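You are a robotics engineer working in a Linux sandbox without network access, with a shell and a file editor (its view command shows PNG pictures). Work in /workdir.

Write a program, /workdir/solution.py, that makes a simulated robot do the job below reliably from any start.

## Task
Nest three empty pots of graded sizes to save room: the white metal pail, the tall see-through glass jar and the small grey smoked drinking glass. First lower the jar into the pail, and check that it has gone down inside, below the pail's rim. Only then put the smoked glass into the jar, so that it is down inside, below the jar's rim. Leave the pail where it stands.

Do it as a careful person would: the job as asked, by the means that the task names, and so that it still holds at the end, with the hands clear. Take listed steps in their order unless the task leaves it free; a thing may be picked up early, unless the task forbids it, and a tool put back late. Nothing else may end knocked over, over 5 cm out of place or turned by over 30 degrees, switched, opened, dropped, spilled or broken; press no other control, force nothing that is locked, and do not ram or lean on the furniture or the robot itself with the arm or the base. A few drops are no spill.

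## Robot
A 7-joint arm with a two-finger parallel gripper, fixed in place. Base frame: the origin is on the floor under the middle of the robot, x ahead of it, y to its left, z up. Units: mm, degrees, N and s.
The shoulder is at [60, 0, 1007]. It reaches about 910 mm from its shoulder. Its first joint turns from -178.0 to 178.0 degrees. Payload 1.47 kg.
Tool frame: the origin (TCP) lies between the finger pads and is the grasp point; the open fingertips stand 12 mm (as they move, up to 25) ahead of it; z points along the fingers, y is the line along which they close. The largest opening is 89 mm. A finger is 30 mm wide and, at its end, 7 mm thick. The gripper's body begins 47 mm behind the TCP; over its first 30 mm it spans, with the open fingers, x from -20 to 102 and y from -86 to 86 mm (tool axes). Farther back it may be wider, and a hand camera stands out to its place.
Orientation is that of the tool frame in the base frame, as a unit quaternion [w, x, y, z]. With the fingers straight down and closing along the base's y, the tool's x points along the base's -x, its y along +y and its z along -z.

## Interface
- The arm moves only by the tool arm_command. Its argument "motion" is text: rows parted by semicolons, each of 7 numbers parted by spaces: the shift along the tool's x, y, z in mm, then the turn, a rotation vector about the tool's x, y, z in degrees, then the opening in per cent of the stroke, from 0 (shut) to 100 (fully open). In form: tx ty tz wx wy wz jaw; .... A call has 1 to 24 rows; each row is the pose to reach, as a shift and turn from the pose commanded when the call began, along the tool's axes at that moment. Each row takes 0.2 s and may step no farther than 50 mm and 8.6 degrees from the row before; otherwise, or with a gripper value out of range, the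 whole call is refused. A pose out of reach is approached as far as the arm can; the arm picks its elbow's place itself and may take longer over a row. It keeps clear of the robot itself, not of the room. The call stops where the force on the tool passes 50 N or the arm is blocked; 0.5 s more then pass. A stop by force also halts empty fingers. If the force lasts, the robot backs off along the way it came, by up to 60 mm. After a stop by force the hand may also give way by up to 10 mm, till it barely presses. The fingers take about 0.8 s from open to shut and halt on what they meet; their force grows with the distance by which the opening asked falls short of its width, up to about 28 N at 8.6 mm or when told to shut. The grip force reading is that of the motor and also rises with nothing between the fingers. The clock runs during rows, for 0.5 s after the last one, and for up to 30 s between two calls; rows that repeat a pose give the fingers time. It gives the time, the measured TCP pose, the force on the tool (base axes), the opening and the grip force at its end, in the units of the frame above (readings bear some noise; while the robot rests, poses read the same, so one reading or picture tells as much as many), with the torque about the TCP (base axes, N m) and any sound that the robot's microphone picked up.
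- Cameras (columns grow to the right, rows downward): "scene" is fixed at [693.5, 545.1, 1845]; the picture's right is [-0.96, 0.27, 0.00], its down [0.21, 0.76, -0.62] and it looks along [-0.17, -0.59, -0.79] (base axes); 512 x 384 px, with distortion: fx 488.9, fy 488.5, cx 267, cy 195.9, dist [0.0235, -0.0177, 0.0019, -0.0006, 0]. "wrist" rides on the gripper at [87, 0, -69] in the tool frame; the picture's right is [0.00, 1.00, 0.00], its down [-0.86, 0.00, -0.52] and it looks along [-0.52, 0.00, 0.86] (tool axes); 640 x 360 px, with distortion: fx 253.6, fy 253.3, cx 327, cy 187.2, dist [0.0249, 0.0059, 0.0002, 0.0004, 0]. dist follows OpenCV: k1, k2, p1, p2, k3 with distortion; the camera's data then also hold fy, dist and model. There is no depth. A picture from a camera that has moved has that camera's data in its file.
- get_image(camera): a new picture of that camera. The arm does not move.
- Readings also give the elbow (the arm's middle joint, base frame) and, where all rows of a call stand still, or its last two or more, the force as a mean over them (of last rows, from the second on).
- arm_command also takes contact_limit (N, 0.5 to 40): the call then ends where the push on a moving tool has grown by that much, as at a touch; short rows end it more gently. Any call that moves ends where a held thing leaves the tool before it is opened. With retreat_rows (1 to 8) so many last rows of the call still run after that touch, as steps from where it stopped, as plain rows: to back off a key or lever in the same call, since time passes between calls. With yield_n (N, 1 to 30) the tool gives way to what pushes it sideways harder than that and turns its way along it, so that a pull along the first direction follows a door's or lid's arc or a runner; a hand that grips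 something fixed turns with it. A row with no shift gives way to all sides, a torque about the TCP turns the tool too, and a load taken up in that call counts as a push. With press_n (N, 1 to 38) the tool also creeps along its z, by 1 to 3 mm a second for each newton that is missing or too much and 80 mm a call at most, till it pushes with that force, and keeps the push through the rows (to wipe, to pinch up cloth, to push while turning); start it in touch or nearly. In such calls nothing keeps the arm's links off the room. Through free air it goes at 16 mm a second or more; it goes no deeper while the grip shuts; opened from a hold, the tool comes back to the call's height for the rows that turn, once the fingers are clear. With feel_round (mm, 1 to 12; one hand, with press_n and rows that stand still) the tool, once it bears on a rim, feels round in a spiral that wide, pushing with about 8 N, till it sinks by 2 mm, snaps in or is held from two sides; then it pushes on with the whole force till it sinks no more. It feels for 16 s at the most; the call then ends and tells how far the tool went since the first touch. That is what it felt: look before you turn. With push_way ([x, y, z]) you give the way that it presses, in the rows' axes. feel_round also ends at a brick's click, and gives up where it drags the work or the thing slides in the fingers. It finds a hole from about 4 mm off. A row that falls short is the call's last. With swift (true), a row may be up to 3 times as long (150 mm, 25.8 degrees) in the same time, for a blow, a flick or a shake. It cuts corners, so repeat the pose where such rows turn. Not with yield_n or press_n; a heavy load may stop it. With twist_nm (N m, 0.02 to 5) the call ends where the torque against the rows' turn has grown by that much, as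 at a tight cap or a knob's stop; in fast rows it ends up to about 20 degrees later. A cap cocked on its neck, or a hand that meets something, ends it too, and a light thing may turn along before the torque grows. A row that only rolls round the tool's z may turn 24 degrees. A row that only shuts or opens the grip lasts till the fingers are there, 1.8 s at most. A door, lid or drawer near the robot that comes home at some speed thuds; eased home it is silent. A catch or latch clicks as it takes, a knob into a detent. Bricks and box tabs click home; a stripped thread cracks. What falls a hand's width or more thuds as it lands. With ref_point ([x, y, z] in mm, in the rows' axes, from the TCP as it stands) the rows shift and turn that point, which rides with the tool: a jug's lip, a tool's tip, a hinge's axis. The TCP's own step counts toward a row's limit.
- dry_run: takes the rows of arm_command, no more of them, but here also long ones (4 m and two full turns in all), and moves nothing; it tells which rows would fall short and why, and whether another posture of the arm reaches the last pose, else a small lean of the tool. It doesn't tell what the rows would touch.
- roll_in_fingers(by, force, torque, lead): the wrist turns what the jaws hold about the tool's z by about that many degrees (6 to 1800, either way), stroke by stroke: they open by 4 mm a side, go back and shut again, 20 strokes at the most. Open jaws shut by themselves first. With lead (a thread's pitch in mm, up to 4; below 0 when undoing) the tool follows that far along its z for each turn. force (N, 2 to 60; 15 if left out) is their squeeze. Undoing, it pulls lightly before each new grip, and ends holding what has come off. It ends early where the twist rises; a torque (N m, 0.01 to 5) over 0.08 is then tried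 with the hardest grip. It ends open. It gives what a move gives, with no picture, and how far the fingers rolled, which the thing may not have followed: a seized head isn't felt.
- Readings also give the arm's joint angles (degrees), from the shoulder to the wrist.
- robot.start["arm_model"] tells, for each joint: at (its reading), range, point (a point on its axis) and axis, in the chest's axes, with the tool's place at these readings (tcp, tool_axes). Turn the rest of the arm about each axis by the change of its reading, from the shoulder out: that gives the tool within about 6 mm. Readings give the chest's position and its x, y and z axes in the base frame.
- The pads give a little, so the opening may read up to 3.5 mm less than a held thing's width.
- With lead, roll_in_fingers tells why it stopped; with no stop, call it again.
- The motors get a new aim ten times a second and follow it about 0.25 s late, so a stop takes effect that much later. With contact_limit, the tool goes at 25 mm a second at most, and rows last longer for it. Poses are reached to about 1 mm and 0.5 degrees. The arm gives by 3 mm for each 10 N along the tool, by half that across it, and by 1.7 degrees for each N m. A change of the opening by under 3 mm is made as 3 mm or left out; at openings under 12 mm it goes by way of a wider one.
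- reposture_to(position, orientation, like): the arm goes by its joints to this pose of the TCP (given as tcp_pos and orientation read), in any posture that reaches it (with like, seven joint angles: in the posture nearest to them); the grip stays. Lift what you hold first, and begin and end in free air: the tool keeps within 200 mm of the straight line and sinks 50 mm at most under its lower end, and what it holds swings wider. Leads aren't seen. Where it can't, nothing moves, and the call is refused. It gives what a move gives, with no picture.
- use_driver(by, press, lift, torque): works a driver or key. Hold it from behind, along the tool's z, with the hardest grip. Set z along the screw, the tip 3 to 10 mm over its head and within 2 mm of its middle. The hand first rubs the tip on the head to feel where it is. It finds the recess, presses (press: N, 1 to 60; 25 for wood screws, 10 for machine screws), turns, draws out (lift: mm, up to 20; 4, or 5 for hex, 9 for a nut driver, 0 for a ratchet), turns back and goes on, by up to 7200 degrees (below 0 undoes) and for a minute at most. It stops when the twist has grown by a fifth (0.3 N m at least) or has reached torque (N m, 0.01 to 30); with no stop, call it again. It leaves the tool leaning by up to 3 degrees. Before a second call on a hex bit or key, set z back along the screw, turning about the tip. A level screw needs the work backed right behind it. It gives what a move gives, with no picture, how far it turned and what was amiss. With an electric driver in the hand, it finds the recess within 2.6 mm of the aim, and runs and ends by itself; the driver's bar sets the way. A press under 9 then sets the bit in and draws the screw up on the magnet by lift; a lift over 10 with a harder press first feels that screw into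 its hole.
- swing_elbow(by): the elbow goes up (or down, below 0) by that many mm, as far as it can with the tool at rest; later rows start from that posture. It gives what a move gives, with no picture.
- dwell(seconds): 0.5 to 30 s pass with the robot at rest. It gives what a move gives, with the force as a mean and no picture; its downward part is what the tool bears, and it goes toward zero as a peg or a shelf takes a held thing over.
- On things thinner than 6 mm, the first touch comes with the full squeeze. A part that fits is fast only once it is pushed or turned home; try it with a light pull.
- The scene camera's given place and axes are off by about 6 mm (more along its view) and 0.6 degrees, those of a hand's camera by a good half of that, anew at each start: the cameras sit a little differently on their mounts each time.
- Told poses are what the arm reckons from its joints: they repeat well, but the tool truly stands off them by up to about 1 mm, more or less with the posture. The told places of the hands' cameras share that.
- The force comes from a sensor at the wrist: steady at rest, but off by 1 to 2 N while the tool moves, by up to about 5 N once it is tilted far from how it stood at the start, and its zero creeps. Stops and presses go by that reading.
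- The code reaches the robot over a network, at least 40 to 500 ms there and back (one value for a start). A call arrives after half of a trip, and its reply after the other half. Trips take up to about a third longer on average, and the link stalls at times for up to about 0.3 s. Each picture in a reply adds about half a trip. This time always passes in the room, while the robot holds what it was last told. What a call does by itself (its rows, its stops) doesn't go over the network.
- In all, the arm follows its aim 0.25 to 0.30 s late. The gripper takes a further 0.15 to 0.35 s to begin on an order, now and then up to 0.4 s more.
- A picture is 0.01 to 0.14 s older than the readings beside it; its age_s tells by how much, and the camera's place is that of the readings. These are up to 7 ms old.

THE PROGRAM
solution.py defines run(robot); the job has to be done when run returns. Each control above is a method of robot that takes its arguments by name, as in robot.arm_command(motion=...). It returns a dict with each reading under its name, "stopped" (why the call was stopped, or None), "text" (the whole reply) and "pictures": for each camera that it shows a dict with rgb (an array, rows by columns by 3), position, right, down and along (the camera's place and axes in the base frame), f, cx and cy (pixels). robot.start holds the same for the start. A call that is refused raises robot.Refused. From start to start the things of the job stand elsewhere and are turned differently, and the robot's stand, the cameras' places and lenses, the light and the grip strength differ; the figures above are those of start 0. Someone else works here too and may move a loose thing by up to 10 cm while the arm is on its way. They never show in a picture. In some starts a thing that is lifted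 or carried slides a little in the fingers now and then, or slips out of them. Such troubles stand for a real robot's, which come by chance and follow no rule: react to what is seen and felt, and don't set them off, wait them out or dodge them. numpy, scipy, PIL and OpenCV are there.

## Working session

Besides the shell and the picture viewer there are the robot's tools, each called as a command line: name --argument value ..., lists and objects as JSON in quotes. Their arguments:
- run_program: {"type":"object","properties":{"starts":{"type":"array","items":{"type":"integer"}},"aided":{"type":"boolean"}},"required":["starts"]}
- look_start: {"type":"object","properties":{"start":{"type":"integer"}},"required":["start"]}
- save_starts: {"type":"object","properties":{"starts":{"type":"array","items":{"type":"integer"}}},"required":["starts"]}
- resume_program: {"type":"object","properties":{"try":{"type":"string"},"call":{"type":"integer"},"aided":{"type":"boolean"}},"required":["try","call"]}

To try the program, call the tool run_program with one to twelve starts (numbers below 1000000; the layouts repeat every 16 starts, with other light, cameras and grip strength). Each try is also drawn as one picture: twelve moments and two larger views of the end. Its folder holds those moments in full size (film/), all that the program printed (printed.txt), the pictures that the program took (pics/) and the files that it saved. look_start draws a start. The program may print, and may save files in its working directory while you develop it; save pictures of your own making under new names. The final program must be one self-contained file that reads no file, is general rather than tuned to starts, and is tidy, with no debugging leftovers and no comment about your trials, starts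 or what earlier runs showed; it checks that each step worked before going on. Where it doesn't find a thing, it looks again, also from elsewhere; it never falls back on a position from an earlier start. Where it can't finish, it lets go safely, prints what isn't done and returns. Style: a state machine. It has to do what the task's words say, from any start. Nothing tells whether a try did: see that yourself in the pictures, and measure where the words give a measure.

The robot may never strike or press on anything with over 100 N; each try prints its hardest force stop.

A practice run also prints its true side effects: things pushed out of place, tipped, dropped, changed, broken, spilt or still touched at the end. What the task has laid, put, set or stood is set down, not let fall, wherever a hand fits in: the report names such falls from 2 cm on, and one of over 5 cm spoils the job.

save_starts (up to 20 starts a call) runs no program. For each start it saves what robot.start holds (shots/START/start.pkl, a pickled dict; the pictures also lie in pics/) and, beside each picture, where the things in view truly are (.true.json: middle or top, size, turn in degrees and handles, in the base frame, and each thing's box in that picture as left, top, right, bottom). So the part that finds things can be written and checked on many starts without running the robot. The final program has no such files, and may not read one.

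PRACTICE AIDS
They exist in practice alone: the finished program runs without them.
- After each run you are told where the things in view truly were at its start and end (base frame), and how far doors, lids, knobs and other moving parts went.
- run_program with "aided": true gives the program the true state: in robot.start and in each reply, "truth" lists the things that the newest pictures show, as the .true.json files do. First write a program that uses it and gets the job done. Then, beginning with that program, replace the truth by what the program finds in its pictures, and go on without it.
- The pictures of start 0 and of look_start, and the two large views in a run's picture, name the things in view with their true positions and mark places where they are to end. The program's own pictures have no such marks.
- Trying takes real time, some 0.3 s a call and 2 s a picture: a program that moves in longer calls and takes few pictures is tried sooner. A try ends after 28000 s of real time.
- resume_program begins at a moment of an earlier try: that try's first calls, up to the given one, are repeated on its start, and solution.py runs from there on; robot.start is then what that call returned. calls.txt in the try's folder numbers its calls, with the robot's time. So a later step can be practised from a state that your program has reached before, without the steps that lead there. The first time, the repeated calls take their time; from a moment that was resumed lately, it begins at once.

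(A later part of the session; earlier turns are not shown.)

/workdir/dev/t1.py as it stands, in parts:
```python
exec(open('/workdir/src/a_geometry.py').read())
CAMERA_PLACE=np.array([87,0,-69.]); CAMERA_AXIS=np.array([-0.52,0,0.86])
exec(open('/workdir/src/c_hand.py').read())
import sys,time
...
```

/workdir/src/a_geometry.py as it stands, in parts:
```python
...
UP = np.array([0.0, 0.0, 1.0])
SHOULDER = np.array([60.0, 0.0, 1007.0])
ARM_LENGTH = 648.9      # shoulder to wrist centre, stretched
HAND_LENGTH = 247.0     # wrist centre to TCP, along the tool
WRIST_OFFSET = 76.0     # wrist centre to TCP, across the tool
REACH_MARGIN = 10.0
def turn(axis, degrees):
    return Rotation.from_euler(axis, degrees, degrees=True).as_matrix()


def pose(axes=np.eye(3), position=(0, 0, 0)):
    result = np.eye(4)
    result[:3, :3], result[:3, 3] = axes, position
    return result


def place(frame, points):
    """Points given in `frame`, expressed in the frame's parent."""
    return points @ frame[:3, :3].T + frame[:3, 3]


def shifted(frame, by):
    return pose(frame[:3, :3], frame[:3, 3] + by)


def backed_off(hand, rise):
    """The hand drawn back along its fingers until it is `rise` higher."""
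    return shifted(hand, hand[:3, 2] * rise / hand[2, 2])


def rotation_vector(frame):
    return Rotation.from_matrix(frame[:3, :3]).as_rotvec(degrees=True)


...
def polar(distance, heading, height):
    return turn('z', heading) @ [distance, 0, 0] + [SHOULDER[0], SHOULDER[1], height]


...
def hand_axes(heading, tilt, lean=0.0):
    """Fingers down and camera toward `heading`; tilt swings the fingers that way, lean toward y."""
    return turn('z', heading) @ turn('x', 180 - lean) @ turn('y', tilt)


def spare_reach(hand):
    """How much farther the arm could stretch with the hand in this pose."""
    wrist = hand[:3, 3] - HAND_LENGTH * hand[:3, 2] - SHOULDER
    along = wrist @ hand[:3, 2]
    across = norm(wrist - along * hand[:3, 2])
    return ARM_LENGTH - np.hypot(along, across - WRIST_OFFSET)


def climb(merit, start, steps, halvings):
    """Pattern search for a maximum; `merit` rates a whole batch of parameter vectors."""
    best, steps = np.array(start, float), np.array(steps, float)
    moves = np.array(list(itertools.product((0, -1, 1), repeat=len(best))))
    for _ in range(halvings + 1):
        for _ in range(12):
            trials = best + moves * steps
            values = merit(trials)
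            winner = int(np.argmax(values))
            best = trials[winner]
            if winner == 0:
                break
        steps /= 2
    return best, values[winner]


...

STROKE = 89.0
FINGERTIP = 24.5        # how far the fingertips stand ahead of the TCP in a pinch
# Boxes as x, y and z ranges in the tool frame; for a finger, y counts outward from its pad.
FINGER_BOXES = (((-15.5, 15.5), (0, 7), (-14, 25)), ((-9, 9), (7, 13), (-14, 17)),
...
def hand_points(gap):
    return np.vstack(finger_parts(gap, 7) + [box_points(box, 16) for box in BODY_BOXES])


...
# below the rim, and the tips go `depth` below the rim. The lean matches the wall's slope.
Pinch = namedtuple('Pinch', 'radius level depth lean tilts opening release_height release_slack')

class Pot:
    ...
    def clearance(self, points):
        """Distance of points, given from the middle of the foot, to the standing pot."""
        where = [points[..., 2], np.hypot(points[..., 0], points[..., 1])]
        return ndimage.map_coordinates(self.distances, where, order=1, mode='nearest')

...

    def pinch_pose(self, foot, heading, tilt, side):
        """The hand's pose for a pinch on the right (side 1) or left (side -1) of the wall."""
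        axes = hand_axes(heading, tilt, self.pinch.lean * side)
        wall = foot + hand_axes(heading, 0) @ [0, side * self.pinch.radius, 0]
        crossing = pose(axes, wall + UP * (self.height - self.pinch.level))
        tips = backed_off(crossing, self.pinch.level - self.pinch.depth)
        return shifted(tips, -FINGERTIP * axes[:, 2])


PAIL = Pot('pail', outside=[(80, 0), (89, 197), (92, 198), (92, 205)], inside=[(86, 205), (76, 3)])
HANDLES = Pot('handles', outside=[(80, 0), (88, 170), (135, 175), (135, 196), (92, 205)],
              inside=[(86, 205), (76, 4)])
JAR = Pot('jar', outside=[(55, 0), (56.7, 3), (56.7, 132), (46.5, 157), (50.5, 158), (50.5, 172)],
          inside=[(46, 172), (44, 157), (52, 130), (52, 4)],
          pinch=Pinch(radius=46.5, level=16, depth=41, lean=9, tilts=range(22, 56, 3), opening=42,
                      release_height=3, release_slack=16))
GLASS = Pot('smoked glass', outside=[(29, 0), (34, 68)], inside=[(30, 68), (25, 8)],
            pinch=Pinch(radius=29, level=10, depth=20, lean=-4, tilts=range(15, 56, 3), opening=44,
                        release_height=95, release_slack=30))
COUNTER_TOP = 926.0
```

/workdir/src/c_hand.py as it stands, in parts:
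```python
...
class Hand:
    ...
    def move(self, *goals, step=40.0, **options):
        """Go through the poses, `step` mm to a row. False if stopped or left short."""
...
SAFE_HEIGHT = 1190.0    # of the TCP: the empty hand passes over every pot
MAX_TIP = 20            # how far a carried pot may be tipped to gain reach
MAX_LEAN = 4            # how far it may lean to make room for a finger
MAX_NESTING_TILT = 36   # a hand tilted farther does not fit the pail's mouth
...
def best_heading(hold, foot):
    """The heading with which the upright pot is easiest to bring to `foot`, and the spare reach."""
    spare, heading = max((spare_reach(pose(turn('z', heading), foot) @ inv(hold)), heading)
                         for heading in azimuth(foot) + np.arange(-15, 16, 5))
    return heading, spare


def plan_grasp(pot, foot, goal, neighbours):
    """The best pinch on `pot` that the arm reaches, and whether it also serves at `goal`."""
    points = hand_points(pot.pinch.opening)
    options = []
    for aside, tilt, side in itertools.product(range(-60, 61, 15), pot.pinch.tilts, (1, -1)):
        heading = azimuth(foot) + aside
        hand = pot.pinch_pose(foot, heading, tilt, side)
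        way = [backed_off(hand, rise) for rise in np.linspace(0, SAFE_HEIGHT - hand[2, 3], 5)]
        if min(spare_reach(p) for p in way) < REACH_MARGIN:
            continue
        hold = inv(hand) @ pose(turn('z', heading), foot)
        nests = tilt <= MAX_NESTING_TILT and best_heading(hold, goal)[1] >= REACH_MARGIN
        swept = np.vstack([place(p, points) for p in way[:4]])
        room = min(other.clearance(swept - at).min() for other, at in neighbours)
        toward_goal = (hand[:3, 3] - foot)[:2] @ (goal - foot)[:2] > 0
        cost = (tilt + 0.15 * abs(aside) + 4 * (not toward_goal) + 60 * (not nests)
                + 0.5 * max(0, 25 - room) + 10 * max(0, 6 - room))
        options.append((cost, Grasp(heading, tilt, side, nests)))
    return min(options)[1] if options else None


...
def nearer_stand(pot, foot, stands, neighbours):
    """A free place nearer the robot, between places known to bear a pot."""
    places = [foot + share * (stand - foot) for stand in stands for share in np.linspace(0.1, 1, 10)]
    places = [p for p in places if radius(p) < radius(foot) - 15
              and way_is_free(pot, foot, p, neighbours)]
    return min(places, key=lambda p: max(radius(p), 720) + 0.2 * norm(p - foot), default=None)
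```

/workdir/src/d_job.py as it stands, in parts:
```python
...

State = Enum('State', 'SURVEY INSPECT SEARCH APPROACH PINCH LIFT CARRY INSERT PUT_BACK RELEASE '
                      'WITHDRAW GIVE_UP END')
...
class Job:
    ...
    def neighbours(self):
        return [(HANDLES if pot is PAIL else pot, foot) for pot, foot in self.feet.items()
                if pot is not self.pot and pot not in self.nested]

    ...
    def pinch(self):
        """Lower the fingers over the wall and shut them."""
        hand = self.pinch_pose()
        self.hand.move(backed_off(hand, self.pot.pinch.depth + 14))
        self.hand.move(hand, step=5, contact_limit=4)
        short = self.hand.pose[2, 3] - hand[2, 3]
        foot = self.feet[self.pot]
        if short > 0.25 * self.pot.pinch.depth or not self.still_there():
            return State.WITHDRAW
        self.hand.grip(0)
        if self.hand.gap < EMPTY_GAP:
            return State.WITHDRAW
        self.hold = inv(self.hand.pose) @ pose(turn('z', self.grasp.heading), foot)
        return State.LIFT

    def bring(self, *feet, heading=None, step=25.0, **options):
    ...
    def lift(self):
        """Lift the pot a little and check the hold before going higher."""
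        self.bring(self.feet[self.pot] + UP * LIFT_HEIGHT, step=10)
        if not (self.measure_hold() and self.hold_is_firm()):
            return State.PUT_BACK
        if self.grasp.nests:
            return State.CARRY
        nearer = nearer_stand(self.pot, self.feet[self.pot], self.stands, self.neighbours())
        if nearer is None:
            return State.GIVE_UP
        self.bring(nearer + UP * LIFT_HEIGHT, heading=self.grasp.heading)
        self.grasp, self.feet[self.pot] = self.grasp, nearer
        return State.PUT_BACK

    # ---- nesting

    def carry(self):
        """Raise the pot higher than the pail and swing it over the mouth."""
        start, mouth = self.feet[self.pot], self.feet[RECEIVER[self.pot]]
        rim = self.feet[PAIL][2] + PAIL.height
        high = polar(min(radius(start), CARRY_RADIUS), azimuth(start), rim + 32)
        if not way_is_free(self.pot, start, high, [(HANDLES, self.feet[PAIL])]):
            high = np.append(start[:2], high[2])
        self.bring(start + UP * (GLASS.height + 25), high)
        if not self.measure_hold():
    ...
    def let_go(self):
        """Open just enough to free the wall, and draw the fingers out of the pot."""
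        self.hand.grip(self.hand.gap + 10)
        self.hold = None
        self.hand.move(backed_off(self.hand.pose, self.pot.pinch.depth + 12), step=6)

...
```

```bash
cd /workdir/src
python3 - <<'E'
s=open('a_geometry.py').read()
old=s[s.index('def backed_off'):s.index('def rotation_vector')]
s=s.replace(old,'''def backed_off(hand, rise):
    """The hand drawn back along its fingers, or steeper if they lie flat, until `rise` higher."""
    fingers = hand[:3, 2]
    level = fingers[:2] / max(-fingers[2], 1.25 * norm(fingers[:2]))
    return shifted(hand, np.append(-level, 1) * rise)


''')
old=s[s.index('def spare_reach'):s.index('def climb')]
s=s.replace(old,'''def wrist_centre(hand):
    """Where the wrist is when the arm keeps it as near the shoulder as it can."""
    on_axis = hand[:3, 3] - HAND_LENGTH * hand[:3, 2]
    across = np.cross(hand[:3, 2], np.cross(on_axis - SHOULDER, hand[:3, 2]))
    return on_axis - WRIST_OFFSET * across / norm(across)


def spare_reach(hand):
    """How much farther the arm could stretch with the hand in this pose."""
    return ARM_LENGTH - norm(wrist_centre(hand) - SHOULDER)


''')
old=s[s.index('    def pinch_pose'):s.index("PAIL = Pot")]
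s=s.replace(old,'''    def pinch_depth(self, tilt):
        """How far below the rim the fingertips go: tilted fingers span more of the round wall."""
        cos, tan = np.cos(np.radians(tilt)), np.tan(np.radians(tilt))
        return min(self.pinch.depth, (self.pinch.span - FINGER_WIDTH / 2 * (cos + 1 / cos)) / tan)

    def pinch_pose(self, foot, heading, tilt, side):
        """The hand's pose for a pinch on the right (side 1) or left (side -1) of the wall."""
        depth = self.pinch_depth(tilt)
        axes = hand_axes(heading, tilt, self.pinch.lean * side * depth / self.pinch.depth)
        ahead = self.pinch.ahead * depth * np.tan(np.radians(tilt)) + 12 * (1 - depth / self.pinch.depth)
        across = side * self.pinch.radius + np.tan(np.radians(self.pinch.lean)) * side * self.pinch.ahead * depth * depth / self.pinch.depth
        tips = foot + hand_axes(heading, 0) @ [ahead, across, depth - self.height]
        return pose(axes, tips - FINGERTIP * axes[:, 2])


''')
s=s.replace("STROKE = 89.0\n","STROKE = 89.0\nFINGER_WIDTH = 31.0\n")
s=s.replace("'radius level depth lean","'radius ahead depth span lean").replace("level=16, depth=41, lean=9, tilts=range(22, 56, 3)","ahead=0.6, depth=41, span=63, lean=9, tilts=range(22, 71, 3)").replace("level=10, depth=20, lean=-4, tilts=range(15, 56, 3)","ahead=0.55, depth=20, span=46, lean=-4, tilts=range(15, 64, 3)")
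open('a_geometry.py','w').write(s)

s=open('c_hand.py').read()
old=s[s.index("        if min(spare_reach(p) for p in way) < REACH_MARGIN:"):s.index("        options.append")]
s=s.replace(old,'''        spare = min(spare_reach(p) for p in way)
        arm = np.linspace(wrist_centre(hand), SHOULDER, 16)
        if spare < 2 or arm[0, 2] - ARM_RADIUS < COUNTER_TOP + 10:
            continue
        hold = inv(hand) @ pose(turn('z', heading), foot)
        nests = tilt <= MAX_NESTING_TILT and best_heading(hold, goal)[1] >= REACH_MARGIN
        swept = np.vstack([place(p, points) for p in way[:4]])
        room = min(min(other.clearance(swept - at).min(), other.clearance(arm - at).min() - ARM_RADIUS)
                   for other, at in neighbours)
        toward_goal = (hand[:3, 3] - foot)[:2] @ (goal - foot)[:2] > 0
        cost = (tilt + 0.15 * abs(aside) + 4 * (not toward_goal) + 40 * (not nests)
                + 2 * max(0, REACH_MARGIN - spare) + 0.5 * max(0, 25 - room) + 10 * max(0, 6 - room))
''')
s=s.replace("MAX_TIP = 20 ","ARM_RADIUS = 50.0\nMAX_TIP = 20 ")
open('c_hand.py','w').write(s)

s=open('d_job.py').read()
s=s.replace("PINCH LIFT CARRY","PINCH FETCH LIFT CARRY")
old=s[s.index("        if self.grasp.nests:"):s.index("    # ---- nesting")]
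s=s.replace(old,'''        return State.CARRY

    def fetch(self):
        """Ease a pot that stands too far off to a nearer place, just clear of the counter."""
        foot, hand = self.feet[self.pot], self.hand.pose
        nearer = nearer_stand(self.pot, foot, self.stands, self.neighbours())
        if nearer is None:
            self.let_go()
            return State.GIVE_UP
        way = nearer - foot
        self.hand.move(shifted(hand, 8 * UP + 4 * way / norm(way)), shifted(hand, 8 * UP + way),
                       step=4, contact_limit=12)
        self.hand.move(shifted(self.hand.pose, UP * (hand[2, 3] - self.hand.pose[2, 3])), step=2)
        self.feet[self.pot] = foot + (self.hand.pose - hand)[:3, 3] * [1, 1, 0]
        self.let_go()
        return State.WITHDRAW

''')
s=s.replace("        return State.LIFT\n","        return State.LIFT if self.grasp.nests else State.FETCH\n")
s=s.replace("short > 0.25 * self.pot.pinch.depth","short > 5")
open('d_job.py','w').write(s)
E
cat > /workdir/dev/t2.py <<'E'
exec(open('/workdir/src/a_geometry.py').read())
CAMERA_PLACE=np.array([87,0,-69.]); CAMERA_AXIS=np.array([-0.52,0,0.86])
exec(open('/workdir/src/c_hand.py').read())
for pot in (JAR,GLASS):
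  for tilt in (15,25,34,40,46,52,58,64,70):
    foot=polar(600,0,927)
    hand=pot.pinch_pose(foot,0,tilt,1)
    print(pot.name,tilt,round(pot.pinch_depth(tilt)),np.round(hand[:3,3]-foot),[(g,"%.1f"%min(pot.clearance(place(backed_off(hand,k),hand_points(g))-foot).min() for k in range(0,50,4))) for g in (12,20,28,36,44,52)])
pail=polar(583,10,926)
for pot in (JAR,GLASS):
  for r in (780,800,810,820,840,860,870,880,890,900):
    print(pot.name,r,plan_grasp(pot,polar(r,-13,926),pail+UP*pot.pinch.release_height,[(HANDLES,pail)]))
E
cd /workdir; python3 dev/t2.py
```

```text
jar 15 41 [  0. -47. 154.] [(12, '-1.5'), (20, '3.3'), (28, '7.3'), (36, '11.0'), (44, '12.6'), (52, '9.2')]
jar 25 41 [  1. -47. 153.] [(12, '-1.5'), (20, '2.8'), (28, '6.1'), (36, '8.9'), (44, '9.3'), (52, '6.3')]
jar 34 41 [  3. -47. 151.] [(12, '-3.0'), (20, '-0.9'), (28, '2.5'), (36, '2.7'), (44, '2.7'), (52, '2.7')]
jar 40 37 [  4. -47. 154.] [(12, '-3.0'), (20, '-2.6'), (28, '0.7'), (36, '1.1'), (44, '1.1'), (52, '1.1')]
jar 46 29 [  4. -47. 160.] [(12, '-3.0'), (20, '-1.7'), (28, '-1.9'), (36, '1.3'), (44, '1.7'), (52, '1.7')]
jar 52 22 [  3. -46. 165.] [(12, '-3.1'), (20, '-3.0'), (28, '-2.4'), (36, '1.0'), (44, '2.3'), (52, '2.3')]
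jar 58 16 [  2. -46. 169.] [(12, '-3.0'), (20, '-2.7'), (28, '-1.1'), (36, '2.0'), (44, '2.0'), (52, '2.0')]
jar 64 10 [ -0. -46. 173.] [(12, '-3.0'), (20, '-1.4'), (28, '1.1'), (36, '1.2'), (44, '2.2'), (52, '3.2')]
jar 70 5 [ -5. -46. 176.] [(12, '-2.8'), (20, '-1.7'), (28, '-1.8'), (36, '0.8'), (44, '1.2'), (52, '1.6')]
smoked glass 15 20 [ -3. -30.  72.] [(12, '-0.8'), (20, '2.7'), (28, '5.3'), (36, '7.8'), (44, '9.9'), (52, '11.0')]
smoked glass 25 20 [ -5. -30.  70.] [(12, '-2.1'), (20, '1.3'), (28, '3.7'), (36, '5.7'), (44, '7.3'), (52, '8.4')]
smoked glass 34 20 [ -6. -30.  68.] [(12, '-2.9'), (20, '-1.6'), (28, '1.3'), (36, '2.9'), (44, '4.3'), (52, '5.1')]
smoked glass 40 17 [ -6. -30.  70.] [(12, '-2.7'), (20, '-1.3'), (28, '1.8'), (36, '3.3'), (44, '4.5'), (52, '5.4')]
smoked glass 46 12 [ -6. -29.  73.] [(12, '-2.4'), (20, '-1.1'), (28, '2.5'), (36, '4.1'), (44, '5.1'), (52, '6.0')]
smoked glass 52 9 [ -6. -29.  74.] [(12, '-2.2'), (20, '1.3'), (28, '2.9'), (36, '3.5'), (44, '4.2'), (52, '5.0')]
smoked glass 58 5 [ -7. -29.  76.] [(12, '-2.3'), (20, '1.4'), (28, '2.0'), (36, '2.5'), (44, '3.1'), (52, '3.7')]
smoked glass 64 2 [ -9. -29.  77.] [(12, '-2.9'), (20, '0.8'), (28, '1.0'), (36, '1.3'), (44, '1.7'), (52, '2.3')]
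smoked glass 70 -2 [-13. -29.  78.] [(12, '-2.2'), (20, '-1.9'), (28, '-0.9'), (36, '-0.5'), (44, '0.0'), (52, '0.8')]
jar 780 Grasp(heading=np.float64(-13.0), tilt=31, side=-1, nests=np.True_)
jar 800 Grasp(heading=np.float64(-13.0), tilt=34, side=-1, nests=np.True_)
jar 810 Grasp(heading=np.float64(-13.000000000000002), tilt=40, side=-1, nests=False)
jar 820 Grasp(heading=np.float64(-13.000000000000002), tilt=43, side=-1, nests=False)
jar 840 Grasp(heading=np.float64(-13.000000000000002), tilt=49, side=-1, nests=False)
jar 860 Grasp(heading=np.float64(2.0), tilt=55, side=-1, nests=False)
jar 870 Grasp(heading=np.float64(1.9999999999999982), tilt=58, side=-1, nests=False)
jar 880 Grasp(heading=np.float64(1.9999999999999982), tilt=61, side=-1, nests=False)
jar 890 Grasp(heading=np.float64(1.9999999999999982), tilt=67, side=-1, nests=False)
jar 900 Grasp(heading=np.float64(1.9999999999999982), tilt=70, side=-1, nests=False)
smoked glass 780 Grasp(heading=np.float64(2.0), tilt=24, side=-1, nests=np.True_)
smoked glass 800 Grasp(heading=np.float64(2.0), tilt=27, side=-1, nests=np.True_)
smoked glass 810 Grasp(heading=np.float64(1.9999999999999982), tilt=30, side=-1, nests=np.True_)
smoked glass 820 Grasp(heading=np.float64(1.9999999999999982), tilt=30, side=-1, nests=np.True_)
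smoked glass 840 Grasp(heading=np.float64(1.9999999999999982), tilt=36, side=-1, nests=np.True_)
smoked glass 860 Grasp(heading=np.float64(2.0), tilt=42, side=-1, nests=False)
smoked glass 870 Grasp(heading=np.float64(1.9999999999999982), tilt=48, side=-1, nests=False)
smoked glass 880 Grasp(heading=np.float64(1.9999999999999982), tilt=51, side=-1, nests=False)
smoked glass 890 Grasp(heading=np.float64(-13.000000000000002), tilt=57, side=-1, nests=False)
smoked glass 900 Grasp(heading=np.float64(1.9999999999999982), tilt=60, side=-1, nests=False)
```

```bash
cd /workdir/src; cat a_geometry.py b_stub.py c_hand.py d_job.py z_log.py > ../solution.py; cd ..; python3 -c "import solution"
```

```text
(no output)
```

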